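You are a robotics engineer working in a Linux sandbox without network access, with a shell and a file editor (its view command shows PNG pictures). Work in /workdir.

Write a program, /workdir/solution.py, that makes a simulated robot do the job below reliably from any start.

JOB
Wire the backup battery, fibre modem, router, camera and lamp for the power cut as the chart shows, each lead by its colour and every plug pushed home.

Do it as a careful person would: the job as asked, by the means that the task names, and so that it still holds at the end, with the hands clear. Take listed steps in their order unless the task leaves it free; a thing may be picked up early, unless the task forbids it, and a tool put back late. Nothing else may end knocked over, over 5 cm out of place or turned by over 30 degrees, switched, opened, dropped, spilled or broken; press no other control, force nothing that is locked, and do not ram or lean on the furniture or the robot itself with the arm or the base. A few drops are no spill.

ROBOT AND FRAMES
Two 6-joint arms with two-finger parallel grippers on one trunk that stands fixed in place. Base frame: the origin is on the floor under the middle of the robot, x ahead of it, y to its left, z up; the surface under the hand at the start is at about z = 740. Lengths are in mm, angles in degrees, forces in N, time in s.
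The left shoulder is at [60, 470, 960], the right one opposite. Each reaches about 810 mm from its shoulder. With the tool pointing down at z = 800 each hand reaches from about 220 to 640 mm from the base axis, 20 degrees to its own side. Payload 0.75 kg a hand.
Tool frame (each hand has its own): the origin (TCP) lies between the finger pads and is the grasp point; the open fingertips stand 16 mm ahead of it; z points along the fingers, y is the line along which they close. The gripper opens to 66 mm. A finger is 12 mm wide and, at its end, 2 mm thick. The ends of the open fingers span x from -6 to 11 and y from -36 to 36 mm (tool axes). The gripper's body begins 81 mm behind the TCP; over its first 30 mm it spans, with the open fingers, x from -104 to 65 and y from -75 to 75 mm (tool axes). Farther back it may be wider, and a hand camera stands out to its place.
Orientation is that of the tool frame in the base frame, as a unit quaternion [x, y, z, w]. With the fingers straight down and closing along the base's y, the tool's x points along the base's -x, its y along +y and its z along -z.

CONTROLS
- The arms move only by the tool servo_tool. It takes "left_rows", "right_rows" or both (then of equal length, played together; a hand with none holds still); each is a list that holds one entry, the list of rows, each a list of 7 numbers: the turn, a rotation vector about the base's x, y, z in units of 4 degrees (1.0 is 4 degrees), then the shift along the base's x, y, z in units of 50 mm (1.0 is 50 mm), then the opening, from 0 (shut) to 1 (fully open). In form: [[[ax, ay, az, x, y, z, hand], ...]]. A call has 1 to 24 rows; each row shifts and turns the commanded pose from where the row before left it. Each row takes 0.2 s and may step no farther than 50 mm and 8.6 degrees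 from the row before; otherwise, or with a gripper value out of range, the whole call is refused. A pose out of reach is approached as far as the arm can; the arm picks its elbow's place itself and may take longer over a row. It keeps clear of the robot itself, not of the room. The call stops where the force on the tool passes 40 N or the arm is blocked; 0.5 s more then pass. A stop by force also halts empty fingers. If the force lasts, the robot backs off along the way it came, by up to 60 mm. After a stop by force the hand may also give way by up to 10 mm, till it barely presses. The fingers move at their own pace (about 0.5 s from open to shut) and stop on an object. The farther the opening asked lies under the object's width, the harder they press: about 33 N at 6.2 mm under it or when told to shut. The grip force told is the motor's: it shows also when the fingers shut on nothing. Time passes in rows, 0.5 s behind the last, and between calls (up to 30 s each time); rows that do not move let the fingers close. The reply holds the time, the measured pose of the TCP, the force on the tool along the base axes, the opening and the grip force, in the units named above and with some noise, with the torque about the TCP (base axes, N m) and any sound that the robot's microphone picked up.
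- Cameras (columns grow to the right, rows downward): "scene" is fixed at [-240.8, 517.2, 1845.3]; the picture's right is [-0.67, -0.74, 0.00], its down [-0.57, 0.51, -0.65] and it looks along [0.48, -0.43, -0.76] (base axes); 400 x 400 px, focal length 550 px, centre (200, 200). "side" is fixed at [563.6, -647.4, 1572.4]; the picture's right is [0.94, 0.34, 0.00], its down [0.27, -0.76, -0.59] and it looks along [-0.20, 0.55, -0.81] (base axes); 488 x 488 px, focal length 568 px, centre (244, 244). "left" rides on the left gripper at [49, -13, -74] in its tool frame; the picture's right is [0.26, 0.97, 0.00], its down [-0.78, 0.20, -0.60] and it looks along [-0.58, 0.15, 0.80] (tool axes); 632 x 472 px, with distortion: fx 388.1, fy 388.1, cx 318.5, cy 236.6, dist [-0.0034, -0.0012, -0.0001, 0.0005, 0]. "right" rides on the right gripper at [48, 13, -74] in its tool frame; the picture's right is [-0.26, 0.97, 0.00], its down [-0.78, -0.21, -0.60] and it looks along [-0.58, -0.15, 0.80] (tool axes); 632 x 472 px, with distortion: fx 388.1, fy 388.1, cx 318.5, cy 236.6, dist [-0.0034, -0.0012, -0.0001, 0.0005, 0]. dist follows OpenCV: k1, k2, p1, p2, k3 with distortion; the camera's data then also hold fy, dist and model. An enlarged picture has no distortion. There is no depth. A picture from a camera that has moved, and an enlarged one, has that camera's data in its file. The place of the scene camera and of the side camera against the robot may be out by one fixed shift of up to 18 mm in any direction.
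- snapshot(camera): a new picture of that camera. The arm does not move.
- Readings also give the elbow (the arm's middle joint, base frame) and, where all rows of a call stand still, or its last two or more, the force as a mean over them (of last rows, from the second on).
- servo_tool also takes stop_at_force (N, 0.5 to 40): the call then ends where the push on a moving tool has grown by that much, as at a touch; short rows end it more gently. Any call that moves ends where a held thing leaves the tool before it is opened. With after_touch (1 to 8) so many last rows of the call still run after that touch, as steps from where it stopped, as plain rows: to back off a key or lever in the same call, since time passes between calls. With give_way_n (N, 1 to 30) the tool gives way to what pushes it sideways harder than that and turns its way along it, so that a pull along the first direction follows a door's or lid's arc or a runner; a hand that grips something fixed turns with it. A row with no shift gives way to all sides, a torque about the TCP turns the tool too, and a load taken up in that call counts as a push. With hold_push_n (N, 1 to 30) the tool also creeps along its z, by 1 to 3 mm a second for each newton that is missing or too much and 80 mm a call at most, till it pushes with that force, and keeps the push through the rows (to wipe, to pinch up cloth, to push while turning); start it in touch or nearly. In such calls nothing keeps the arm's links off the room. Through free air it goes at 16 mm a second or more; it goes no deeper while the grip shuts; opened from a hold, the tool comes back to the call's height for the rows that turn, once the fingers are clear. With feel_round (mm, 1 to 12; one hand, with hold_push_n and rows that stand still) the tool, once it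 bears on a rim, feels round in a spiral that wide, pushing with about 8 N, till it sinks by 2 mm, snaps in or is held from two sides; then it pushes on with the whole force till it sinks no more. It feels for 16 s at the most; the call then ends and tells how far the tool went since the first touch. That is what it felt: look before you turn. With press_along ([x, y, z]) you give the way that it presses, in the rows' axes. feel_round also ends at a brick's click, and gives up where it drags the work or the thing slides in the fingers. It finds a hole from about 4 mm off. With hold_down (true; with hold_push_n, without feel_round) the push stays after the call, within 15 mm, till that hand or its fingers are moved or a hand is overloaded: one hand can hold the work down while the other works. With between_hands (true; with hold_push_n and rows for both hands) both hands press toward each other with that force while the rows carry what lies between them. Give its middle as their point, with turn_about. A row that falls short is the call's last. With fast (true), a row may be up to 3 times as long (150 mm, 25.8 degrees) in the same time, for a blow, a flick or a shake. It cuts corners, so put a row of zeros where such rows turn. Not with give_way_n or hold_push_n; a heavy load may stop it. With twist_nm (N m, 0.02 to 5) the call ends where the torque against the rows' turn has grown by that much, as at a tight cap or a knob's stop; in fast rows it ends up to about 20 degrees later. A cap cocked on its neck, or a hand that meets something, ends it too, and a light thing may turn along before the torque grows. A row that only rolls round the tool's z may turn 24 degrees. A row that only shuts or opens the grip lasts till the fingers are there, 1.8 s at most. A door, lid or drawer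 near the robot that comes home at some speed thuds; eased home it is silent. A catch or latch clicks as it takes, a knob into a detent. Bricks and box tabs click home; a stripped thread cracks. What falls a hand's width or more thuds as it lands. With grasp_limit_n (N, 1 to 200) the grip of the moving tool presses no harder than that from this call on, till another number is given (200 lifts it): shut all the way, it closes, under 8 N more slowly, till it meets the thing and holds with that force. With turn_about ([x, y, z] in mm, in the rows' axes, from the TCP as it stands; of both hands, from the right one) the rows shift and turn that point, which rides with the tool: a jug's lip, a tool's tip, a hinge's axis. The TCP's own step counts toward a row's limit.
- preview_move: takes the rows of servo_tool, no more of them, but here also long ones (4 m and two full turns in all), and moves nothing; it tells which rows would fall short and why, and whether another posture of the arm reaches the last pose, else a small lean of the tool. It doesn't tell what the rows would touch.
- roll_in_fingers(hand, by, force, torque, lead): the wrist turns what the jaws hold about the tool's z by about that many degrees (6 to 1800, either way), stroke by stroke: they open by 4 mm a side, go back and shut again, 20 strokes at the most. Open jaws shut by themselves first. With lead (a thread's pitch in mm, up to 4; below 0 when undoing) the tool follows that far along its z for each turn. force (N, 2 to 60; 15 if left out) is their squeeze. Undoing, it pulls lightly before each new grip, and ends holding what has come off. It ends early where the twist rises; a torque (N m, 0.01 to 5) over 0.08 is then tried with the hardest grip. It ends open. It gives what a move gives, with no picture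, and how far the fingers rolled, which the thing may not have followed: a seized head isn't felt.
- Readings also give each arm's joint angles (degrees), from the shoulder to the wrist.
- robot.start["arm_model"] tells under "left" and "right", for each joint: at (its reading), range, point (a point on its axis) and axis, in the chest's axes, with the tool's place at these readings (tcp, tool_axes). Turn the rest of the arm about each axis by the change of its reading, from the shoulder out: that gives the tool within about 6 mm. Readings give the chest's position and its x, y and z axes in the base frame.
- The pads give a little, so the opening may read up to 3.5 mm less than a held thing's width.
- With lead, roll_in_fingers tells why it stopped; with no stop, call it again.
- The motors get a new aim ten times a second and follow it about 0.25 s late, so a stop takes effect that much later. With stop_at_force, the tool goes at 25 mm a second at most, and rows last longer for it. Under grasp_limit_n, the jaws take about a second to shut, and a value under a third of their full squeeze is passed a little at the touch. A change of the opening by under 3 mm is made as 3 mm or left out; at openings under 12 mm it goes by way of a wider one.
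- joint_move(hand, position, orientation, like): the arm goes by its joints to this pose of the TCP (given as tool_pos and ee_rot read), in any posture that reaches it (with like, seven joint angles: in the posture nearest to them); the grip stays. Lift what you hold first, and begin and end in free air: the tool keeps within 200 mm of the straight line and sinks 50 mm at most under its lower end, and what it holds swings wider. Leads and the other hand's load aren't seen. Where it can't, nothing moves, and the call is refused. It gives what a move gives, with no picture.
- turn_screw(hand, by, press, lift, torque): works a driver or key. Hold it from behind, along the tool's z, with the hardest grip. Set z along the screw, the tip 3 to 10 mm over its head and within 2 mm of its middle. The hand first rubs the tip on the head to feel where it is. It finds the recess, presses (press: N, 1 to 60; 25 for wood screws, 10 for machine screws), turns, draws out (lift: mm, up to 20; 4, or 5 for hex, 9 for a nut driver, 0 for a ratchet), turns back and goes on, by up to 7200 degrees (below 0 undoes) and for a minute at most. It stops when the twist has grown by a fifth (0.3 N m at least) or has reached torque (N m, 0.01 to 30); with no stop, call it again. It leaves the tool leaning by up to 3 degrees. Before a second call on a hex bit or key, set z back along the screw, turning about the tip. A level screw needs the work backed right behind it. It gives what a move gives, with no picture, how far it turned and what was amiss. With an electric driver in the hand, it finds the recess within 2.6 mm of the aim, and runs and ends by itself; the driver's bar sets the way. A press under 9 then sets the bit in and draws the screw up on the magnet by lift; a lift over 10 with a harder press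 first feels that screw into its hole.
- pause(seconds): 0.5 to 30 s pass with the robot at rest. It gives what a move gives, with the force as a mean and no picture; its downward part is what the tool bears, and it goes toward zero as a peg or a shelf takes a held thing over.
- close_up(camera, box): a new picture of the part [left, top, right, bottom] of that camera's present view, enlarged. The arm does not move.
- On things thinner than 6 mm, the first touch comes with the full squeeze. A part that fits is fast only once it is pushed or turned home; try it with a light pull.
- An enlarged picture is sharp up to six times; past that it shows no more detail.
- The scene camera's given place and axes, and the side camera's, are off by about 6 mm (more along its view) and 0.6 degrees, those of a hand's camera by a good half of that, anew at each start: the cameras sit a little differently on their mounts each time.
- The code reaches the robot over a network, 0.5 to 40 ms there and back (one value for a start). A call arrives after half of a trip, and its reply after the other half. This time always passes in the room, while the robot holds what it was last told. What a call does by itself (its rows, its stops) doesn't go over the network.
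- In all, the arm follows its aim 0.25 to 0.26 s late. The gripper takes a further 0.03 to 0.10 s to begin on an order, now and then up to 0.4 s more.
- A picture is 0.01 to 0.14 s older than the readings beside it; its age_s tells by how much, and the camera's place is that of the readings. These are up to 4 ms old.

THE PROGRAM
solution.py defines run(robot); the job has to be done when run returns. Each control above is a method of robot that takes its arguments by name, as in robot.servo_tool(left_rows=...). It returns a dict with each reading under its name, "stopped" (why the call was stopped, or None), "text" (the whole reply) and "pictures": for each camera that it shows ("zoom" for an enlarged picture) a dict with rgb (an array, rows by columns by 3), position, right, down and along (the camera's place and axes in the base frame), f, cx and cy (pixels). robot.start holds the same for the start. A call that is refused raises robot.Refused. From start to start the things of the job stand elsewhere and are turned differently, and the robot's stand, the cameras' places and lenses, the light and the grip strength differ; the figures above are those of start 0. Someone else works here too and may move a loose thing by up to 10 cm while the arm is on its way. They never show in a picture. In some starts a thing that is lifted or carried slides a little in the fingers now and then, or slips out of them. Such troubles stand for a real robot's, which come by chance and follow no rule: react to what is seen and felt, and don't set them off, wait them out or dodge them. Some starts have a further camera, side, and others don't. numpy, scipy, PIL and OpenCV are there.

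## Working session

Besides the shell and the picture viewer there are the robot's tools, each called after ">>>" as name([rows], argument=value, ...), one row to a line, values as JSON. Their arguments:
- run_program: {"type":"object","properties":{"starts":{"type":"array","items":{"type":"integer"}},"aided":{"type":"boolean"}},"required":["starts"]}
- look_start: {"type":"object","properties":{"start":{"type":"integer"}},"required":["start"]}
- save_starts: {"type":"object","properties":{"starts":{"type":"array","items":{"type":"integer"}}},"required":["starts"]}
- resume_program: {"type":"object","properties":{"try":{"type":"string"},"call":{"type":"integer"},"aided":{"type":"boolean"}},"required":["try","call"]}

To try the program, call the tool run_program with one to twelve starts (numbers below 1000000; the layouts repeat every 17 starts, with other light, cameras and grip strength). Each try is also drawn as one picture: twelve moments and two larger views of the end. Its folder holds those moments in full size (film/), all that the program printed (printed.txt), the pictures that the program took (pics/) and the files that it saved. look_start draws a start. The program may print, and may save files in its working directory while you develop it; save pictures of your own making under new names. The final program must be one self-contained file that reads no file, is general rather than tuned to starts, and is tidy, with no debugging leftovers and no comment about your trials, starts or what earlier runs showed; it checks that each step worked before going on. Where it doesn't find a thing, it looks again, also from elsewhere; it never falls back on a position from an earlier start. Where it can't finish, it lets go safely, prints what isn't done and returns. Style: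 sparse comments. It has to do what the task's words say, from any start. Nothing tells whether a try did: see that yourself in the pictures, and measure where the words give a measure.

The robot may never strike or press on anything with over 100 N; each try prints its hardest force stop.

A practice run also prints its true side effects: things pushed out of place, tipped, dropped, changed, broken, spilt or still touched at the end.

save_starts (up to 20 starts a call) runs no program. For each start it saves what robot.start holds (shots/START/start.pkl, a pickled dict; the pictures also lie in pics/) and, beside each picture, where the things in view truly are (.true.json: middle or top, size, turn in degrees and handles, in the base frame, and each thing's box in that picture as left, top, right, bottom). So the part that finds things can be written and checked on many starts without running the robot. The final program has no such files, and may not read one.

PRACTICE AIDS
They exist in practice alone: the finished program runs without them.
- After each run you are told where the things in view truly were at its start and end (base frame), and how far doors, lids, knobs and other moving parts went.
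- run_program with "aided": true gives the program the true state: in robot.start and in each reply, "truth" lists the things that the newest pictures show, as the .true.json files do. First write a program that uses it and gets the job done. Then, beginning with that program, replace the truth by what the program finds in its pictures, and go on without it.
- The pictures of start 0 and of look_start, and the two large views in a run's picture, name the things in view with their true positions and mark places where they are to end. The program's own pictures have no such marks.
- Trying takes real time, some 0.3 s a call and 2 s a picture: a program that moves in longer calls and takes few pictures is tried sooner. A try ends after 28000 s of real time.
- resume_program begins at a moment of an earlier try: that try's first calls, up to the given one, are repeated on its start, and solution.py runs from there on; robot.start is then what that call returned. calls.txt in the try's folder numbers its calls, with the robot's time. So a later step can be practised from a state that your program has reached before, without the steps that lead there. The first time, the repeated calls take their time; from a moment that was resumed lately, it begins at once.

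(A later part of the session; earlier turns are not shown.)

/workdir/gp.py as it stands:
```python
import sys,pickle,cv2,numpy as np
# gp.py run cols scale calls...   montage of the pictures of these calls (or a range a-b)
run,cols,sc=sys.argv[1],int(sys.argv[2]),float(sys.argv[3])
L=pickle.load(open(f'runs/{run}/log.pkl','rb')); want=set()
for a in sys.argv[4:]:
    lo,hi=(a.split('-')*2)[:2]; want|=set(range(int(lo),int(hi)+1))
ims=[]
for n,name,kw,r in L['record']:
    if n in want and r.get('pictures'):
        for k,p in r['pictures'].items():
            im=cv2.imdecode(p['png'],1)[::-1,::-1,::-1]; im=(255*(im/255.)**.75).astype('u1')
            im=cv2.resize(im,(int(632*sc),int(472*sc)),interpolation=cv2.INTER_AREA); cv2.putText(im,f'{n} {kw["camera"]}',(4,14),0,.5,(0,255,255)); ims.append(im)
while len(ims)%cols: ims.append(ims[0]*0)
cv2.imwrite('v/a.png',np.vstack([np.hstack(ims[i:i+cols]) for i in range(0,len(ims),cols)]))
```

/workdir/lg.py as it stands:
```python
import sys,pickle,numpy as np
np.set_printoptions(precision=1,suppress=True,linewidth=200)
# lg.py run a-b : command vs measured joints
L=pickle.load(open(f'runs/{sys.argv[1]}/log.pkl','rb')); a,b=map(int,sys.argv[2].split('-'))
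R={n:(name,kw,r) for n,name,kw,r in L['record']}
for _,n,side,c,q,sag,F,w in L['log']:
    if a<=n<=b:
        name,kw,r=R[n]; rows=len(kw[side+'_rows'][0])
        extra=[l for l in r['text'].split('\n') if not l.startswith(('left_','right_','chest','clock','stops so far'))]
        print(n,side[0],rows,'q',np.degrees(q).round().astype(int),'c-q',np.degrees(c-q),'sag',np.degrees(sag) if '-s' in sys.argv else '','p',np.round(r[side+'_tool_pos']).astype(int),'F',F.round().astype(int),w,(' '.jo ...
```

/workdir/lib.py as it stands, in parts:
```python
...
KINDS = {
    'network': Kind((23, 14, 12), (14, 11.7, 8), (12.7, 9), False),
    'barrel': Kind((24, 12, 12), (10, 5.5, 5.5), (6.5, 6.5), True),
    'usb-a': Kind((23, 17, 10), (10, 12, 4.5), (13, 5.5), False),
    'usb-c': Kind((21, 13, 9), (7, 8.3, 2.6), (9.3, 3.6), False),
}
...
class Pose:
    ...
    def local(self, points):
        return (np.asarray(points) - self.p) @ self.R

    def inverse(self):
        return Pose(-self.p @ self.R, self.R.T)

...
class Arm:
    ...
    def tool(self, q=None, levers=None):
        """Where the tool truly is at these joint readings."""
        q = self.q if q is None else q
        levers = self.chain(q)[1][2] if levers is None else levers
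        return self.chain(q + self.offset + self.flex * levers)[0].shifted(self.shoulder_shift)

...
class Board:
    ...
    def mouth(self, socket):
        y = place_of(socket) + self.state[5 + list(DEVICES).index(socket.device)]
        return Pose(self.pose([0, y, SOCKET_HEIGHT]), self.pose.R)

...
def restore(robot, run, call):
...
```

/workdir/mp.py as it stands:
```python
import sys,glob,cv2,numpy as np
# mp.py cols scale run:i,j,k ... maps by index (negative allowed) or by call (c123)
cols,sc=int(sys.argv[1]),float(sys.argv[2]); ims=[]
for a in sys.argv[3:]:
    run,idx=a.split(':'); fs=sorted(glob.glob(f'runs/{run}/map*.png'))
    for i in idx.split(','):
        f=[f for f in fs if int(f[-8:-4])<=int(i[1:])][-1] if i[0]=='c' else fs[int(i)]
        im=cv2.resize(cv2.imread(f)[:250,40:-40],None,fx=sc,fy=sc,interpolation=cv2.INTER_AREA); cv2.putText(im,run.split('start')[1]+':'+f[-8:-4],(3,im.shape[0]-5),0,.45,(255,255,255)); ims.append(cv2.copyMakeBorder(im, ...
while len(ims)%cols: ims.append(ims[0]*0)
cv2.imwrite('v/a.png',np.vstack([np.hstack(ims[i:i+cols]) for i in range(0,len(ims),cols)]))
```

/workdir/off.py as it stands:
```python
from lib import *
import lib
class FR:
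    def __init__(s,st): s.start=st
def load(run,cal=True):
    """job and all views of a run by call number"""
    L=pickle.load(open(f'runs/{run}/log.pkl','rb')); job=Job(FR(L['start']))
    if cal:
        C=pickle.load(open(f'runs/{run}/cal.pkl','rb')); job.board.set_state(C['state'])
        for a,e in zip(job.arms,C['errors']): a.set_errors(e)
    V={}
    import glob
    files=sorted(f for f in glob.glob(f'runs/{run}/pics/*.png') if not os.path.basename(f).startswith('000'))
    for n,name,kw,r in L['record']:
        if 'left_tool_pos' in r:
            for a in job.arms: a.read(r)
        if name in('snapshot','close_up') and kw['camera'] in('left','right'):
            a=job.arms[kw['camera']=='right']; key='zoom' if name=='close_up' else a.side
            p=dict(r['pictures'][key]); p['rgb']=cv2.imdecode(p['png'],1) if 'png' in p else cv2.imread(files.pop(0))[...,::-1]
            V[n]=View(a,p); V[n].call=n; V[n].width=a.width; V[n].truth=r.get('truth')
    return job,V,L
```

```bash
cd /workdir && cat > t27.py <<'E'
from off import *
import glob
# tip track after a line-up checkpoint
for a in sys.argv[1:]:
    run,call=a.split(':'); call=int(call)
    cks=sorted(int(f.split('ck')[-1][:-4]) for f in glob.glob(f'runs/{run}/ck*.pkl'))
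    L=pickle.load(open(f'runs/{run}/log.pkl','rb'))
    class R: start=None; calls=0
    for ck in cks:
        if ck>call:
            job,m=restore(R(),run,ck)
            if 'mouth' in m: break
    arm=m['plan'].arm; tip=m['in_hand']([KINDS[m['plan'].socket.kind].tip[0],0,0]); mouth=m['mouth']
    cam=mouth.local((mouth@m['in_hand'].inverse()@arm.mount).p)
    print(a,ck,m['plan'].socket.kind,arm.side,'cam',cam.round(),'hold',tuple(m['plan'].hold)[:3])
    out=[]
    for _,n,side,c,q,sag,F,w in L['log']:
        if ck<n<ck+24:
            p=mouth.local(arm.tool(q)(tip))
            if p[0]>-11: out.append('%.1f,%.1f,%.1f'%tuple(p))
    print('   ',' | '.join(out[:12]))
E
python3 t27.py 021_start26:514 021_start32:552 021_start30:531 021_start35:800 021_start24:442 021_start35:86 021_start35:1403 021_start30:86 021_start24:80 021_start24:200 021_start24:300
```

```text
021_start26:514 535 usb-c right cam [-87.  11.  73.] hold (12, 25, 0)
    -9.9,-0.2,-0.5 | -7.3,0.2,-0.0 | -4.7,0.2,0.4 | -3.4,-0.4,-0.8 | -2.0,-0.4,-0.5 | -1.4,-0.1,-1.7 | -1.4,-0.1,-1.7 | -1.3,-0.1,-1.7 | -1.1,-0.2,-2.6 | -1.1,-0.2,-2.6 | -1.2,-0.2,-2.6 | -1.1,-0.1,-2.6
021_start32:552 568 usb-c right cam [-91.  23.  63.] hold (12, 20, -10)
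    -9.7,-0.1,0.4 | -6.4,0.2,-0.7 | -4.9,0.0,0.2 | -3.2,-0.8,0.0 | -2.1,-0.7,-0.3 | -0.9,-0.9,-1.1 | -0.8,-1.0,-1.7 | -0.9,-1.3,-2.1 | -0.9,-1.1,-2.8 | -0.9,-1.0,-3.0 | -0.9,-1.0,-3.2 | -0.9,-0.9,-3.3
021_start30:531 547 usb-c right cam [-89.   9.  65.] hold (16, 25, 0)
    -9.4,0.3,-0.4 | -7.1,0.4,0.3 | -4.7,-0.3,0.0 | -3.1,0.1,-0.2 | -1.5,0.6,-0.3 | -0.9,-0.0,-0.6 | -0.0,-0.0,-1.6 | 0.0,-0.1,-1.4 | -0.0,-0.2,-1.4 | 0.1,-0.1,-1.4 | 0.1,-0.1,-1.5 | 0.1,-0.1,-1.6
021_start35:800 821 usb-c right cam [-85.  15.  69.] hold (12, 20, 0)
    -10.2,0.3,-0.4 | -7.6,0.0,-0.4 | -4.4,1.1,0.3 | -3.3,-0.4,-0.1 | -2.0,0.1,0.0 | -0.3,0.5,-0.7 | -0.3,0.5,-1.4 | -0.3,0.4,-1.7 | -0.2,0.5,-1.8 | -0.2,0.6,-1.9 | -0.2,0.5,-2.0 | -0.2,0.6,-2.1
021_start24:442 467 usb-a right cam [-89.   7.  65.] hold (12, 35, 0)
    -9.9,0.5,0.4 | -7.1,-0.3,0.0 | -4.5,0.2,-0.7 | -4.2,0.0,-0.7 | -1.6,-0.3,0.1 | -1.2,0.2,-1.4 | -1.2,0.7,-1.7 | -1.2,1.3,-2.0 | -1.4,2.9,-2.5 | -1.4,2.8,-2.5 | -1.4,2.8,-2.6 | -1.4,2.7,-2.6
021_start35:86 107 network left cam [-75. -12.  80.] hold (12, 25, 0)
    -10.6,0.0,-0.2 | -6.5,0.0,-1.3 | -4.8,-0.7,-0.0 | -3.4,0.1,0.2 | -1.1,0.3,0.2 | -0.3,0.0,0.5 | 0.8,-0.3,-0.6 | 0.8,-0.5,-1.2 | 0.9,-0.3,-1.3 | 1.0,-0.5,-1.4 | 1.0,-0.5,-1.6 | 1.0,-0.5,-1.6
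021_start35:1403 1419 network left cam [-82.  -5.  70.] hold (16, 20, 0)
    -9.3,0.2,0.1 | -7.8,-0.7,-0.3 | -4.4,0.5,-0.5 | -3.7,-0.2,0.2 | -1.2,0.7,-0.8 | -10.3,-0.7,-0.4 | -6.7,-0.4,0.1 | -5.0,-0.0,-0.1 | -3.0,-0.2,0.5 | -2.1,-0.2,-0.4 | -0.7,0.5,0.1 | -0.0,-0.1,-0.3
021_start30:86 107 network left cam [-89. -17.  56.] hold (12, 25, -10)
    -10.2,-0.2,-1.2 | -6.9,-0.7,-0.8 | -4.9,1.8,-1.1 | -3.1,-0.1,-1.3 | -2.5,0.0,-0.8 | -0.1,-0.2,0.6 | 0.7,-0.6,0.4 | 3.2,0.5,-0.4 | 4.3,0.6,-0.6 | 4.4,0.6,-0.8 | 4.5,0.7,-0.8 | 4.6,0.6,-0.9
021_start24:80 104 network left cam [-86. -14.  61.] hold (12, 25, 0)
    -11.0,1.3,0.2 | -6.5,0.0,0.6 | -5.3,-0.6,-0.1 | -3.7,0.5,0.5 | -1.7,-0.7,-0.2 | -0.0,-0.5,-1.1 | 1.3,-0.6,-0.9 | 1.6,-0.6,-0.5 | 3.4,0.1,-0.2 | 5.0,-0.2,-0.2 | 6.9,-0.3,-0.3 | 7.9,0.0,-0.2
021_start24:200 223 barrel left cam [-89. -14.  58.] hold (12, 25, 0)
    -6.9,-0.1,-1.2 | -5.4,-0.8,-0.1 | -3.4,0.6,-0.3 | -1.8,0.8,0.2 | 0.4,-0.4,0.4 | 0.8,-0.5,0.5 | 2.3,-0.4,0.3 | 3.7,-0.4,0.3 | 3.8,-0.4,0.2 | 4.2,-0.5,0.2 | 4.4,-0.3,0.2 | 5.2,-0.3,0.3
021_start24:300 342 barrel right cam [-89.  13.  59.] hold (12, 25, 0)
    -10.2,0.8,-1.0 | -7.2,-0.4,0.0 | -4.8,0.1,0.4 | -3.5,0.1,-0.7 | -2.4,0.1,-0.1 | 0.1,0.7,0.3 | 1.2,-0.9,-1.1 | 2.0,0.4,-0.7 | 3.6,0.4,-0.5 | 4.0,0.3,-0.6 | 4.4,0.3,-0.6 | 5.3,0.3,-0.7
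```

```bash
cd /workdir && cat gf.py; for s in 24 26 30 31 32 35; do grep -B14 "held 0" runs/021_start$s/dbg.txt | grep "fit\|held" | awk -v s=$s '/fit/{c=$2} /held/{print s, c, $0}' | tr -d '[]' | awk '{ if ($8>4 || $8<-4) print }' ; done; python3 - <<'E'
import pickle
R=pickle.load(open('/workdir/ins.pkl','rb'))
for r in R:
    F=[p[0] for p in r['P']]
    if len(F)>1 and F[-1]-F[-2]>=11: print(r['run'],r['call'],r['kind'],r['snap'],F[-2:],[p[1] for p in r['P'][-2:]],r['end'][1])
E
```

```text
import sys,re,cv2,numpy as np
# gf.py run:call[,call..] ...  montage of fit pictures by call number
ims=[]
for a in sys.argv[1:]:
    run,calls=a.split(':'); calls=set(calls.split(',')); k=0; L=[l for l in open(f'runs/{run}/dbg.txt')]
    for i,l in enumerate(L):
        if l.startswith('   fit '):
            n=int(l.split()[2][1])
            if l.split()[1] in calls:
                print(run,l.strip())
                for j in range(k,k+n):
                    p=cv2.imread(f'runs/{run}/fits{j//16}.jpg'); r,c=divmod(j%16,4); ims.append(p[r*280:r*280+280,c*320:c*320+320])
            k+=n
while len(ims)%4: ims.append(ims[0]*0)
cv2.imwrite('v/a.png',np.vstack([np.hstack(ims[i:i+4]) for i in range(0,len(ims),4)]))
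24 467    held 0.77 2.53 0.81 2.63  -6.03 -11.04   0.35
24 488    held 0.93  0.52  0.24 -0.34 6.85 1.44 0.54
26 693    held 0.71 -1.18  0.49  1.66  -5.42 -11.44   0.11
30 107    held 0.74 -0.02  0.57  0.78 -5.53 -0.8   0.6 
30 107 the left arm was held up: stopped in row 2 (left hand): the force on the tool passed its limit at 42 N (the readings are from after the stop); the commanded pose is now the measured one
30 137    held 0.99 -1.1  -0.45  1.84  4.81 -2.22 -0.47
30 257    held 0.77 -1.34 -0.15  0.95 -6.33 -3.01 -0.05
30 257 the right arm was held up: stopped in row 3 (right hand): the force on the tool passed its limit at 40 N (the readings are from after the stop); the commanded pose is now the measured one
30 950    held 0.53 -0.21  0.25 -0.37 -11.85   1.29   2.07
30 950 the right arm was held up: stopped in row 3 (right hand): the arm was blocked; the commanded pose is now the measured one
30 1068    held 0.62 -0.67  0.57  2.37 -12.   -11.25   1.13
30 1171 the right arm was held up: stopped in row 3 (right hand): the arm was blocked; the commanded pose is now the measured one
30 1289 the right arm was held up: stopped in row 3 (right hand): the force on the tool passed its limit at 40 N (the readings are from after the stop); the commanded pose is now the measured one
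30 1391 the right arm was held up: stopped in row 3 (right hand): the force on the tool passed its limit at 40 N (the readings are from after the stop); the commanded pose is now the measured one
30 1497 the right arm was held up: stopped in row 3 (right hand): the force on the tool passed its limit at 40 N (the readings are from after the stop); the commanded pose is now the measured one
30 1601    held 0.47  0.13 -0.12  0.29 -6.75 -0.71  1.33
30 1601 the right arm was held up: stopped in row 3 (right hand): the force on the tool passed its limit at 40 N (the readings are from after the stop); the commanded pose is now the measured one
30 1707 the right arm was held up: stopped in row 3 (right hand): the force on the tool passed its limit at 40 N (the readings are from after the stop); the commanded pose is now the measured one
31 348    held 0.77 -0.19  0.12  0.33 -5.82 -1.68 -0.06
31 480    held 0.67 -0.13  0.14 -0.27 5.87 0.91 0.44
31 480 the right arm was held up: stopped in row 2 (right hand): the force on the tool passed its limit at 40 N (the readings are from after the stop); the commanded pose is now the measured one
31 512    held 0.59 -0.31 -0.07  0.72 -6.32 -1.89  0.43
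32 568    held 0.77  0.42  0.3  -1.14  6.31  3.18 -0.4 
35 484    held 0.76 -1.73  0.55  1.76 -11.66 -11.72   0.41
35 1419    held 0.97 -1.6  -0.45  1.48  4.82 -3.21  0.21
021_start35 86 network 0 [28.0, 40.0] [-10.73, 0.06] -0.03
021_start25 470 barrel 1 [28.0, 40.0] [-4.2, 0.88] 0.78
021_start33 371 barrel 1 [26.0, 38.0] [-4.72, 1.34] 0.98
019_start21 287 network 0 [24.0, 36.0] [-10.37, -2.21] -2.23
019_start23 672 usb-c 0 [32.0, 44.0] [-3.21, 1.03] 0.71
019_start13 87 network 0 [22.0, 34.0] [-11.28, -10.94] -11.39
019_start15 831 barrel 1 [24.0, 36.0] [-4.47, 0.34] 0.29
019_start11 1416 network 0 [34.0, 46.0] [-11.28, -10.97] -11.23
019_start11 1416 network 0 [32.0, 44.0] [-8.9, -7.98] -8.78
019_start11 1611 network 0 [30.0, 42.0] [-11.94, -11.89] -12.34
019_start11 1611 network 0 [34.0, 46.0] [-11.46, -11.18] -11.84
019_start11 1734 network 0 [30.0, 42.0] [-8.17, -6.96] -7.59
019_start11 2008 network 0 [34.0, 46.0] [-6.64, -6.56] -7.03
019_start11 2123 network 0 [30.0, 42.0] [-10.31, -9.25] -9.8
```

```bash
cd /workdir && python3 gp.py 021_start24 2 0.55 467 488 >/dev/null; cp v/a.png v/p1.png; python3 gp.py 021_start26 2 0.55 535 693; cp v/a.png v/p2.png;  python3 gp.py 021_start31 2 0.55 348 480; cp v/a.png v/p3.png; python3 gp.py 021_start35 2 0.55 484 1419; cp v/a.png v/p4.png; python3 -c "
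import cv2,numpy as np
I=[cv2.imread(f'v/p{k}.png') for k in (1,2,3,4)]
cv2.imwrite('v/a.png',np.vstack([np.hstack(I[:2]),np.hstack(I[2:])]))"; grep -h "fit 467\|fit 488" runs/021_start24/dbg.txt | cut -c1-90
```

```text
   fit 467 v1 white usb-a 0.20 [ 0.05  0.27 -0.22 -0.01 -0.69 -0.45]
   fit 467 v1 white usb-a 0.28 [0.87 0.13 0.17 6.28 1.42 0.05]
   fit 467 v1 white usb-a 0.69 [ 1.73  0.49  0.24 -6.55 -2.5  -1.22]
   fit 467 v1 white usb-a 0.22 [ 0.27 -0.01 -0.01 11.96  0.63  0.26]
   fit 467 v1 white usb-a 0.57 [  0.94   0.35   0.17 -11.99  -1.21  -1.89]
   fit 467 v1 white usb-a 0.35 [ 0.44  0.44 -0.22 18.5  -1.21 -0.58]
   fit 467 v1 white usb-a 0.45 [  0.41   0.2   -0.08 -18.33  -1.09  -0.72]
   fit 467 v1 white usb-a 0.71 [ 2.18  0.03 -0.04 -0.16 -2.79 -0.09]
   fit 467 v1 white usb-a 0.65 [-0.83  0.09  0.47 -0.79  0.54  0.08]
   fit 467 v1 white usb-a 0.45 [ 0.09 -0.09 -0.06 -0.11  8.66 -0.52]
   fit 467 v1 white usb-a 0.77 [ 1.01  0.14  0.17  0.63 -8.6   1.07]
   fit 488 v1 white usb-a 0.80 [ 0.19  0.07 -0.08  1.63  0.22  0.67]
   fit 488 v1 white usb-a 0.93 [ 0.53  0.11 -0.06  6.85  1.44  0.54]
```

View /workdir/v/a.png

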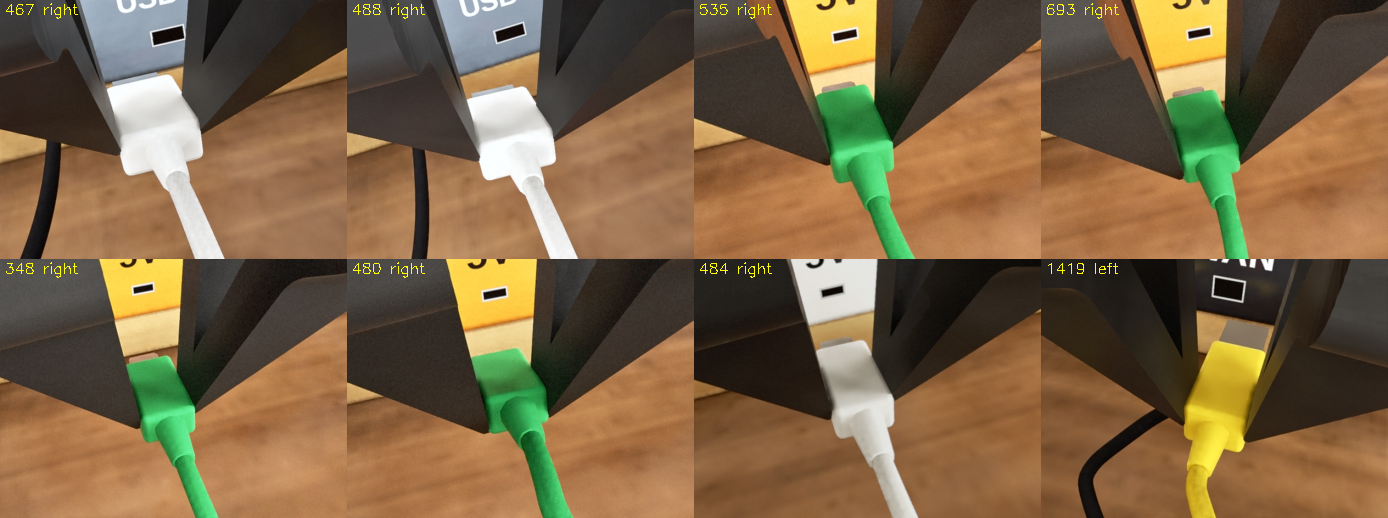

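```bash
cd /workdir && awk "/^PLAN 579 /{p=1} p{print} /^PLAN 6/{if(p)exit}" runs/021_start27/dbg.txt | grep -v "option\|dangle" | cut -c1-130 | head -24; grep -B1 "gap.*ROUTER 12V" runs/021_start27/dbg.txt | cut -c1-120; C=$(grep -B1 "gap.*ROUTER 12V" runs/021_start27/dbg.txt | awk '/fit/{printf "%s,",$2}'); python3 gf.py 021_start27:$C >/dev/null; cp v/a.png v/p1.png; python3 mp.py 2 0.7 021_start28:c500,c590,c660,c960; python3 -c "
import cv2,numpy as np
a,b=cv2.imread('v/p1.png'),cv2.imread('v/a.png'); w=max(a.shape[1],b.shape[1])
cv2.imwrite('v/a.png',np.vstack([cv2.copyMakeBorder(i,0,0,0,w-i.shape[1],0) for i in (a,b)]))"
```

```text
PLAN 579 Socket(device='ROUTER', label='12V', y=0, kind='barrel', colour='black') 18 left (9, 30, 0, 0.7, 0, 6) None
   fit 581 v2 black barrel 0.64 [ 0.18  0.   -0.42 -1.67 -0.58 -0.33]
   at grasp [ 0.01  0.32 -0.73] [-0.46 -0.84 -0.44]
   grip 10.7 12
   plug at [-88.74 261.59   5.76] in hand [-5.65 -0.   18.85]
   fit 595 v1 black barrel 0.50 [ 0.06 -0.   -0.03  0.    1.18 -0.97]
   fit 595 v1 black barrel 1.00 [ 2.17  0.33 -0.3   0.01  4.17 -0.18]
   held 1.0 [ 2.17  0.05 -1.5 ] [ 0.05  5.35 -1.15]
   socket [-0.   -0.17 -0.34] 10.7
CHECKPOINT 595
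   settled 0.9632997100976123 [-1.59  0.93 -0.24] [-0.21 -0.29  0.06]
   settled 0.993572616601591 [-1.29  0.91  0.39] [-0.48 -0.01 -0.18]
   settled 0.0428758775931402 [-2.    0.04 -0.  ] [-0.01 -0.18 -0.06]
   push 1.5 [-4.62  0.19  0.09] [-0.33 -0.23 -0.15] [ 1.1 -3.7  2.5] 10.7
   push 3 [-3.64 -0.05  0.28] [-0.31 -0.12 -0.33] [-15.3  14.5   3.8] 10.7
   push 5 [-3.18  0.2   0.13] [-0.25  0.   -0.35] [-16.3  12.5   3.4] 10.7
   push 7 [-2.18 -0.1   0.21] [-0.14 -0.13 -0.42] [-19.8  13.8   2.9] 10.7
   push 9 [-1.75 -0.2   0.17] [ 0.2   0.07 -0.21] [-24.3  15.3   4.8] 10.7
   push 12 [-1.15 -0.2  -0.19] [ 0.09  0.02 -0.26] [-12.9  -5.2   3.1] 10.7
   push 14 [-0.9  -0.23 -0.14] [ 0.11 -0.04 -0.27] [-31.2  15.9   4. ] 10.7
   push 0 [-0.92  0.07 -0.15] [ 0.03 -0.05 -0.03] [-9.5  8.6  6.2] 10.7
   fit 634 v1 black barrel 0.53 [-1.11 -0.76  0.27 -0.02  0.7   1.2 ]
   gap 1.1129901800210091 ROUTER 12V
CHECKPOINT 649
   fit 634 v1 black barrel 0.53 [-1.11 -0.76  0.27 -0.02  0.7   1.2 ]
   gap 1.1129901800210091 ROUTER 12V
--
   fit 1110 v1 black barrel 0.47 [-1.81 -0.71  0.34  0.01  0.56  0.81]
   gap 1.8079844777564493 ROUTER 12V
```

View /workdir/v/a.png

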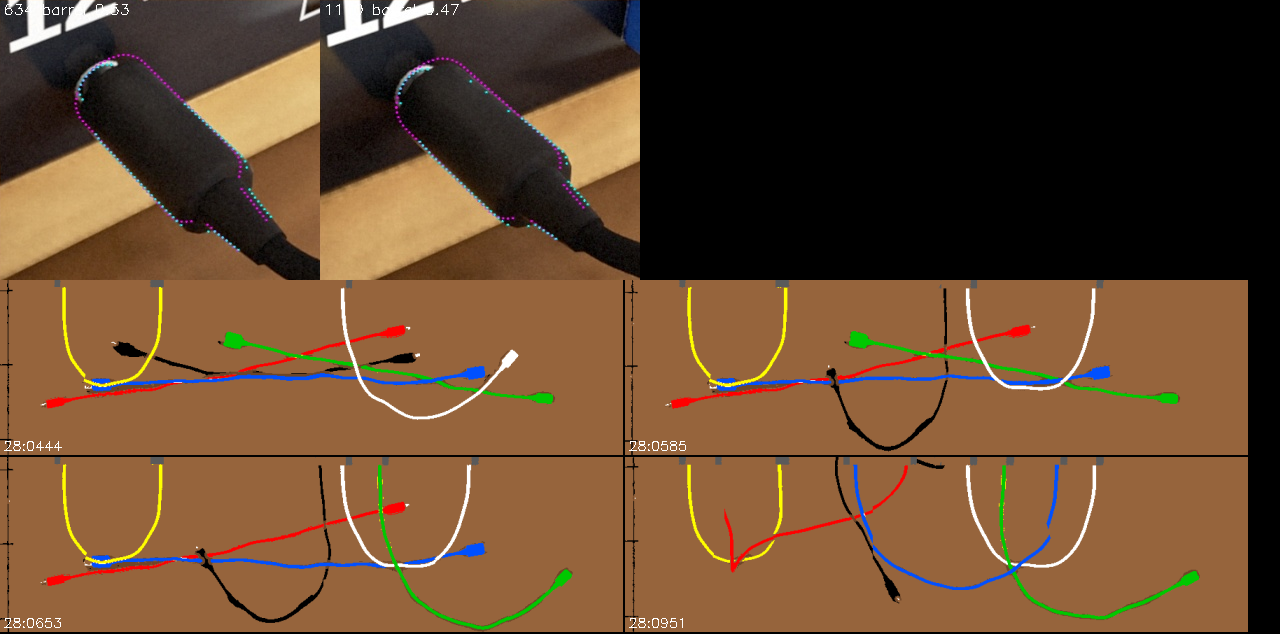

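```bash
cd /workdir && python3 mp.py 2 0.7 021_start37:c86,c215,c340,c469,c506,c579,c630,c1397; cp v/a.png v/p1.png; python3 gp.py 021_start37 4 0.49 469 471 579 581 595 626-628 681 683 ; python3 -c "
import cv2,numpy as np
a,b=cv2.imread('v/p1.png'),cv2.imread('v/a.png'); w=max(a.shape[1],b.shape[1])
cv2.imwrite('v/a.png',np.vstack([cv2.copyMakeBorder(i,0,0,0,w-i.shape[1],0) for i in (a,b)]))"
```

```text
(no output)
```

View /workdir/v/a.png

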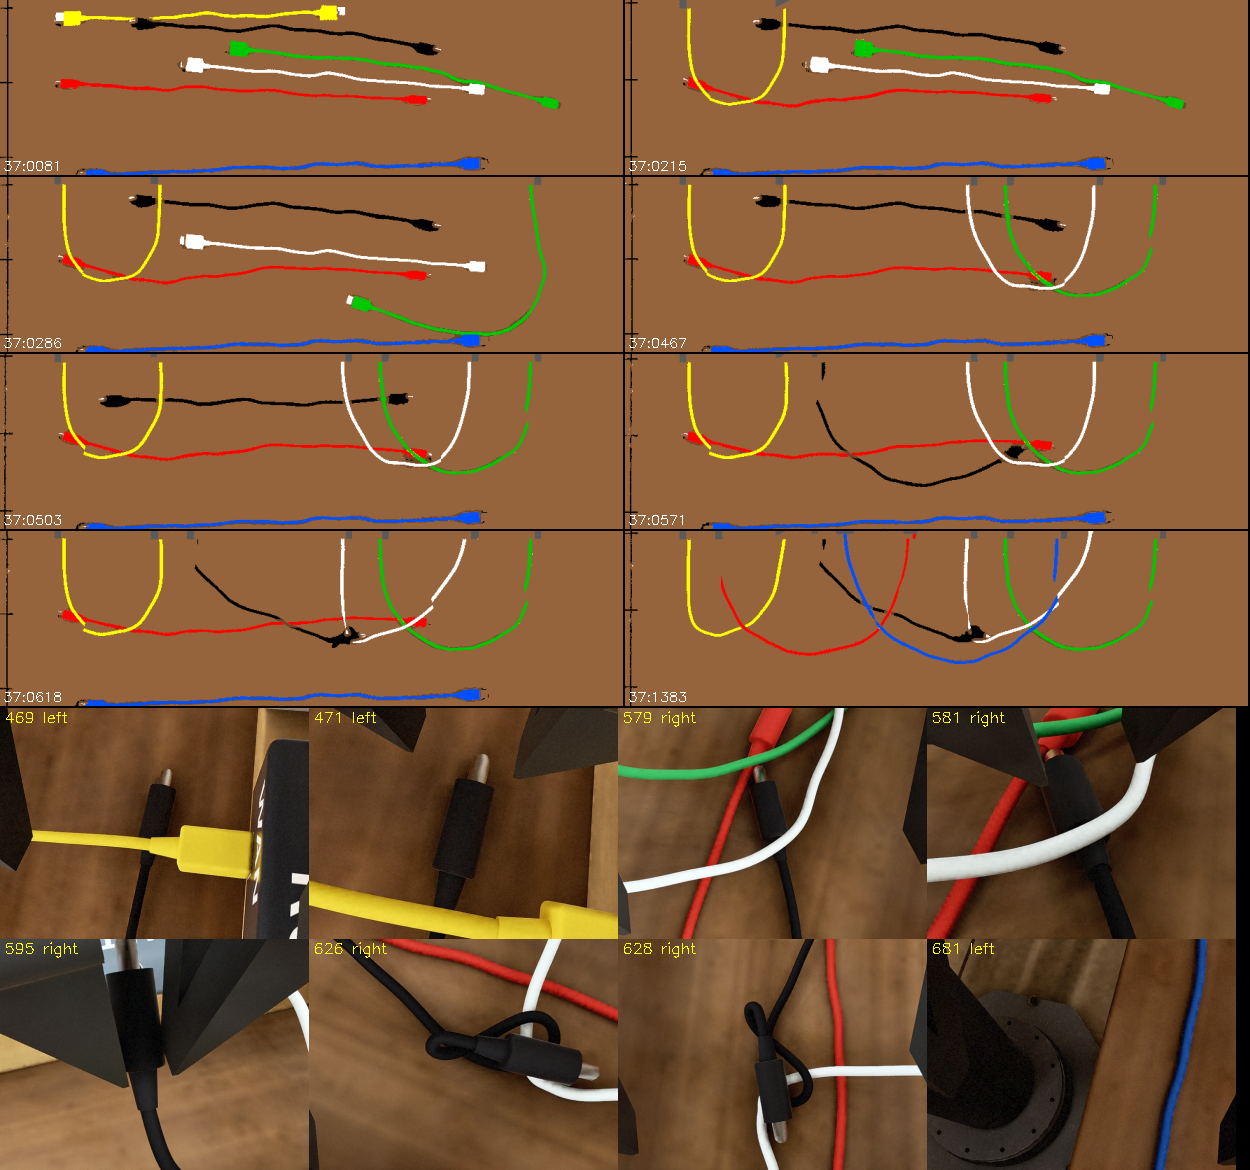

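```bash
cd /workdir && cat > t28.py <<'E'
import sys,re,glob,numpy as np
f=lambda l:[float(x) for x in re.findall(r'-?\d+\.?\d*(?:e-?\d+)?',l)]
rows=[]
for run in sorted(r for a in sys.argv[1:] for r in glob.glob(f'runs/{a}*')):
    D=[];pend=None
    for l in open(run+'/dbg.txt'):
        t=l.strip()
        if t.startswith('PLAN'):
            if pend and len(pend[2])==7 and not pend[3]: rows.append((pend[0],run[-2:],pend[1],pend[2],None))
            m=re.search(r"PLAN (\d+) Socket\(device='(\w+)'.*colour='(\w+)'\) \d+ (\w+)",t); pend=[m[3],m[2][:3]+m[4][0],[],False]
        if t.startswith('dangle'): pend[2].append(f(t))
        if t.startswith('TROUBLE') and pend: pend[3]=True
        if t.startswith('option') and pend and len(pend[2])==7 and not pend[3] and f' {pend[0]} ' in t:
            v=f(t.split(pend[0])[1]); rows.append((pend[0],run[-2:],pend[1],pend[2],v[:4]+[None if 'None' in t else v[5]])); pend[3]=True
for c,s,e,D,v in sorted(rows,key=lambda r:(r[0],r[2])):
    d=D[3]; sg=1 if e[-1]=='l' else -1; plan=np.array([d[0]+d[5],d[1]+sg*d[6]])
    print(c[:3],s,e,'plan',plan.astype(int),'yaw',int(d[3]),'turned',[int(x[7]) for x in D[3:]],'->',v and (np.round(np.array(v[1:3])-plan).astype(int).tolist(),int(v[3]),'s%.1f'%v[0],v[4]))
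E
python3 t28.py 021
```

```text
bla 24 BACr plan [-80  98] yaw -60 turned [70, 45, 0, 0] -> ([68, 41], 6, 's0.7', 4.0)
bla 27 BACr plan [-100  158] yaw -60 turned [45, 45, 0, 0] -> ([82, 82], 42, 's0.9', None)
bla 28 BACr plan [-100  128] yaw -60 turned [30, 30, 0, 0] -> ([-186, -615], -108, 's0.5', None)
bla 30 BACr plan [-180  168] yaw -60 turned [45, 30, 0, 0] -> ([24, 89], 72, 's0.8', 11.0)
bla 31 BACr plan [-80  98] yaw -60 turned [70, 45, 0, 0] -> ([75, 42], -6, 's0.7', 7.0)
bla 33 BACr plan [-140  158] yaw -60 turned [70, 45, 0, 0] -> ([51, 67], 42, 's0.5', 12.0)
bla 35 BACr plan [-80  98] yaw -60 turned [70, 45, 15, 0] -> ([71, 140], 30, 's0.7', 6.0)
bla 25 ROUl plan [-120   11] yaw 60 turned [-45, -45, 0, 0] -> ([-123, -1], 126, 's0.7', 15.0)
bla 26 ROUl plan [-80 -59] yaw 60 turned [-70, -45, -15, 0] -> ([73, -30], -24, 's0.8', 13.0)
bla 29 ROUl plan [-160  -59] yaw 60 turned [-45, -45, -15, 0] -> None
bla 32 ROUl plan [-190   41] yaw 60 turned [-45, -45, 0, 0] -> ([7, -196], -78, 's0.7', 11.0)
bla 37 ROUl plan [-180   21] yaw 60 turned [-70, -45, -15, 0] -> ([42, -156], -60, 's0.5', 11.0)
blu 24 CAMr plan [-220  112] yaw -60 turned [70, 45, 15, 0] -> ([15, 6], 54, 's0.9', 7.0)
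blu 27 CAMr plan [-220  152] yaw -60 turned [45, 30, 0, 0] -> ([26, 7], 60, 's0.9', 7.0)
blu 28 CAMr plan [-140  152] yaw -60 turned [45, 15, 15, 0] -> ([60, -185], -42, 's0.9', 13.0)
blu 29 CAMr plan [-220   52] yaw -60 turned [70, 45, 15, 0] -> ([16, 1], 102, 's0.9', 12.0)
blu 30 CAMr plan [-160   92] yaw -60 turned [30, 15, 0, 0] -> ([10, 6], 90, 's0.9', 2.0)
blu 31 CAMr plan [-220  112] yaw -60 turned [70, 45, 0, 0] -> ([29, 46], 90, 's0.9', 28.0)
blu 32 CAMr plan [-220  152] yaw -60 turned [70, 45, 15, 0] -> ([24, -9], 60, 's0.9', 2.0)
blu 33 CAMr plan [-220  152] yaw -60 turned [70, 45, 15, 0] -> ([18, 9], 66, 's0.9', 8.0)
blu 35 CAMr plan [-220  112] yaw -60 turned [70, 70, 15, 0] -> ([14, 9], 54, 's0.9', 3.0)
blu 37 CAMr plan [-130  152] yaw -60 turned [70, 45, 15, 0] -> ([21, -18], 42, 's0.9', 13.0)
blu 26 ROUl plan [-200  -74] yaw 60 turned [-70, -70, -15, 0] -> ([-8, 17], -48, 's0.9', 8.0)
gre 24 BACr plan [-160 -375] yaw 60 turned [0, 0, 0, 0] -> ([0, -35], -72, 's1.0', 14.0)
gre 25 BACr plan [-160 -375] yaw 60 turned [0, 0, 0, 0] -> ([-6, -15], -60, 's0.9', 16.0)
gre 26 BACr plan [-160 -375] yaw 60 turned [0, 0, 0, 0] -> ([-7, 17], -114, 's0.9', 8.0)
gre 27 BACr plan [-160 -375] yaw 60 turned [0, 0, 0, 0] -> ([-1, -19], -60, 's0.9', 10.0)
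gre 28 BACr plan [-160 -375] yaw 60 turned [-15, 0, 0, 0] -> ([-9, -9], -48, 's0.9', None)
gre 31 BACr plan [-160 -375] yaw 60 turned [0, 0, 0, 0] -> ([-24, 29], -96, 's0.9', 12.0)
gre 32 BACr plan [-160 -375] yaw 60 turned [0, 0, 0, 0] -> ([13, -15], -42, 's0.9', 24.0)
gre 29 LAMr plan [-120  -71] yaw -60 turned [30, 15, 0, 0] -> ([11, 6], 48, 's0.9', 2.0)
gre 30 LAMr plan [-130  -51] yaw -60 turned [15, 15, 0, 0] -> ([-6, 13], 66, 's0.9', 7.0)
gre 33 LAMr plan [-150  -51] yaw -60 turned [15, 15, 0, 0] -> ([-11, 21], 54, 's0.9', 11.0)
gre 35 LAMr plan [-160  -51] yaw -60 turned [30, 30, 0, 0] -> ([-7, 2], 90, 's0.9', 2.0)
gre 37 LAMr plan [-180 -101] yaw -60 turned [15, 15, 0, 0] -> ([-1, 26], 72, 's0.9', 2.0)
red 24 FIBl plan [-90 -13] yaw 60 turned [-70, -45, -15, 0] -> ([76, -56], -54, 's0.9', 12.0)
red 25 FIBl plan [-220   17] yaw 60 turned [-45, -30, 0, 0] -> ([27, -85], -78, 's0.8', 34.0)
red 26 FIBl plan [-200  -33] yaw 60 turned [-45, -45, 0, 0] -> ([31, -67], -78, 's0.8', 5.0)
red 27 FIBl plan [-90  87] yaw 60 turned [-70, -70, -15, 0] -> ([84, -99], -36, 's0.7', None)
red 28 FIBl plan [-110  117] yaw 60 turned [-45, -30, -15, 0] -> ([43, 14], -126, 's0.7', None)
red 29 FIBl plan [-120  -13] yaw 60 turned [-45, -30, 0, 0] -> ([79, -109], -60, 's0.7', None)
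red 30 FIBl plan [-170  117] yaw 60 turned [-45, -30, -15, 0] -> ([12, -90], -66, 's0.8', 2.0)
red 31 FIBl plan [-130   17] yaw 60 turned [-45, -30, 0, 0] -> ([94, -85], -54, 's0.7', None)
red 32 FIBl plan [-200   27] yaw 60 turned [-70, -45, -15, 0] -> ([33, -156], -78, 's0.8', 14.0)
red 33 FIBl plan [-220   57] yaw 60 turned [-45, -45, 0, 0] -> ([19, -104], -72, 's0.8', 21.0)
red 35 FIBl plan [-80 -13] yaw 60 turned [-70, -45, -15, 0] -> ([-21, -94], -66, 's0.8', 28.0)
red 37 FIBl plan [-190   27] yaw 60 turned [-70, -45, -15, 0] -> ([183, 288], -12, 's0.7', None)
red 37 FIBl plan [-190   27] yaw 60 turned [-70, -45, -15, 0] -> ([-79, -116], -96, 's0.8', 31.0)
whi 24 BACr plan [-100 -280] yaw 60 turned [0, 0, 0, 0] -> ([-15, -10], -36, 's0.9', 2.0)
whi 25 BACr plan [-150 -300] yaw 60 turned [0, 0, 0, 0] -> ([-20, -15], -54, 's0.9', 5.0)
whi 26 BACr plan [-130 -280] yaw 60 turned [0, 0, 0, 0] -> ([-4, -6], -48, 's0.9', 2.0)
whi 28 BACr plan [-100 -300] yaw 60 turned [0, 0, 0, 0] -> ([-8, -6], -42, 's0.9', 34.0)
whi 30 BACr plan [-210 -280] yaw 60 turned [0, 0, 0, 0] -> ([-7, 0], -120, 's0.9', 11.0)
whi 35 BACr plan [-130 -280] yaw 60 turned [0, 0, 0, 0] -> ([-9, -4], -42, 's0.9', 6.0)
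whi 27 CAMr plan [-80 -85] yaw -60 turned [0, 0, 0, 0] -> ([-9, 1], 24, 's0.9', 11.0)
whi 29 CAMr plan [-130  -75] yaw -60 turned [15, 15, 0, 0] -> ([-4, -13], 30, 's0.9', 2.0)
whi 31 CAMr plan [-120   15] yaw -60 turned [15, 15, 0, 0] -> ([24, 7], 42, 's0.9', 5.0)
whi 32 CAMr plan [-210   -5] yaw -60 turned [30, 30, 0, 0] -> ([3, 23], 72, 's0.9', 7.0)
whi 33 CAMr plan [-130  -65] yaw -60 turned [15, 15, 0, 0] -> ([-21, -5], 54, 's0.7', 35.0)
whi 37 CAMr plan [-170   -5] yaw -60 turned [30, 15, 0, 0] -> ([-3, 8], 54, 's0.9', 5.0)
yel 24 FIBl plan [-190  144] yaw 60 turned [-30, -30, 0, 0] -> ([15, -49], -66, 's0.9', 6.0)
yel 25 FIBl plan [-80 144] yaw 60 turned [-15, -15, 0, 0] -> ([-26, -17], -36, 's0.9', 4.0)
yel 26 FIBl plan [-140  144] yaw 60 turned [-15, -15, 0, 0] -> ([1, -8], -66, 's0.9', 3.0)
yel 27 FIBl plan [-220  164] yaw 60 turned [-30, -30, 0, 0] -> ([4, -47], -78, 's0.8', 12.0)
yel 28 FIBl plan [-80 164] yaw 60 turned [-30, -30, 0, 0] -> ([-15, 11], -36, 's0.9', 2.0)
yel 29 FIBl plan [-170  144] yaw 60 turned [-15, -15, 0, 0] -> ([0, -64], -90, 's0.8', 12.0)
yel 30 FIBl plan [-180  144] yaw 60 turned [-30, -30, 0, 0] -> ([-14, -68], -84, 's0.9', 16.0)
yel 31 FIBl plan [-120  164] yaw 60 turned [-15, -15, 0, 0] -> ([1, -27], -42, 's0.9', 7.0)
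yel 32 FIBl plan [-200  144] yaw 60 turned [-30, -30, 0, 0] -> ([-39, 23], -42, 's0.6', None)
yel 33 FIBl plan [-140  144] yaw 60 turned [-30, -15, 0, 0] -> ([-61, -62], -90, 's0.9', 10.0)
yel 35 FIBl plan [-220  164] yaw 60 turned [-30, -30, 0, 0] -> ([-31, 8], -120, 's0.7', 25.0)
yel 37 FIBl plan [-170  164] yaw 60 turned [-30, -15, 0, 0] -> ([19, -60], -90, 's0.9', 2.0)
```

```bash
cd /workdir && python3 lg.py 021_start31 344-352 0 | cut -c1-120; python3 lg.py 021_start33 283-288 0 | cut -c1-120; python3 lg.py 021_start33 511-515 0 | cut -c1-120;  python3 mp.py 2 0.7 021_start33:c275,c503,c534,c606 021_start31:c327,c400; cp v/a.png v/p1.png; python3 gp.py 021_start33 4 0.49 275 277 503 505; python3 -c "
import cv2,numpy as np
a,b=cv2.imread('v/p1.png'),cv2.imread('v/a.png'); w=max(a.shape[1],b.shape[1])
cv2.imwrite('v/a.png',np.vstack([cv2.copyMakeBorder(i,0,0,0,w-i.shape[1],0) for i in (a,b)]))"
```

```text
344 r 7 q [ 73  34  45 -81 105  83] c-q [-0.3 -2.8  3.1 -0.3  0.3  2.7] sag  p [ 381  -80 1195] F [3 9 1] 11.8 
345 r 16 q [ 57  10  84 -49 108 113] c-q [-0.2 -1.1  1.5  0.  -0.4  2. ] sag  p [ 365 -265 1103] F [5 9 2] 11.8 
346 r 14 q [ 39  -2 119 -33  71 117] c-q [-0.1 -0.1  0.8 -0.8 -0.8  1.2] sag  p [ 357 -361  953] F [ 5  5 -1] 11.8 
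347 r 17 q [ 21  10 133 -15  21  39] c-q [ 0.1  1.2 -0.1 -4.9 -2.2  5.2] sag  p [ 393 -360  816] F [-6  1  2] 11.8 
349 r 7 q [ 13  16 130   4  15  14] c-q [ 0.2  1.   0.1 -3.4 -2.7  3.5] sag  p [ 423 -383  795] F [-6  0  2] 11.8 
350 r 4 q [ 12  18 126   5  17  12] c-q [-0.2  1.5 -1.2 -2.3 -2.4  2.5] sag  p [ 439 -382  795] F [-29  -4  11] 11.8 
351 r 2 q [ 12  18 126   5  19  12] c-q [-0.4  2.9 -3.5 -2.5 -2.3  2.8] sag  p [ 437 -382  796] F [-6 -1  4] 11.8 
352 r 23 q [ 44  22 114 -16  59 148] c-q [-0.2  0.3  0.   0.4 -1.8  0. ] sag  p [ 329 -274  814] F [-5 -5  1] 11.8 
283 l 2 q [ 52  48  78 -30  58 115] c-q [-0.7  1.5 -1.9  1.1  0.7 -0.7] sag  p [435 120 757] F [ 2 -4  4] 18.5 
284 l 2 q [ 52  48  78 -30  57 115] c-q [-0.6  1.6 -1.8  1.1  0.6 -0.7] sag  p [436 122 756] F [ 0 -2  4] 18.2 
285 l 3 q [ 52  48  78 -30  57 116] c-q [-0.4  1.6 -1.9  1.4  0.8 -1.1] sag  p [438 123 756] F [ 2 -2  3] 11.0 
286 l 7 q [ 54  43  77 -28  64 113] c-q [ 0.2 -0.4 -2.3  1.2  0.8 -1. ] sag  p [427 115 807] F [ 1  0 -4] 11.0 
287 l 6 q [ 50  40  73 -26  70 104] c-q [ 4.  -6.2 -5.   1.8  6.9 -3.6] sag  p [454 131 855] F [ 4  2 -7] 10.8 
288 l 5 q [ 55  43  76 -27  62 105] c-q [ 3.4  0.2 -0.6  2.7 -0.3 -0.9] sag  p [426  96 814] F [12  3  0] 10.8 
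511 r 2 q [ 44  56  61  34  43 -65] c-q [ 0.5 -0.1 -0.7 -0.8 -1.3  0.7] sag  p [460  17 769] F [-9 -9  2] 28.8 
512 r 2 q [ 44  56  61  34  43 -65] c-q [ 0.5 -0.  -0.6 -0.8 -1.3  0.7] sag  p [460  18 769] F [-8 -8  2] 28.8 
513 r 3 q [ 44  56  61  34  43 -65] c-q [ 0.4 -0.  -0.6 -0.7 -1.2  0.6] sag  p [460  18 769] F [-3 -4  3] 16.0 
514 r 6 q [ 42  49  66  34  45 -64] c-q [ 0.1 -1.6 -0.8 -1.4 -0.4  1.1] sag  p [460   3 820] F [3 3 0] 0.0 
515 r 3 q [ 42  49  66  33  46 -64] c-q [ 0.2  0.  -0.1 -0.1 -1.1 -0.2] sag  p [460   2 820] F [-3 -3  0] 14.0 
```

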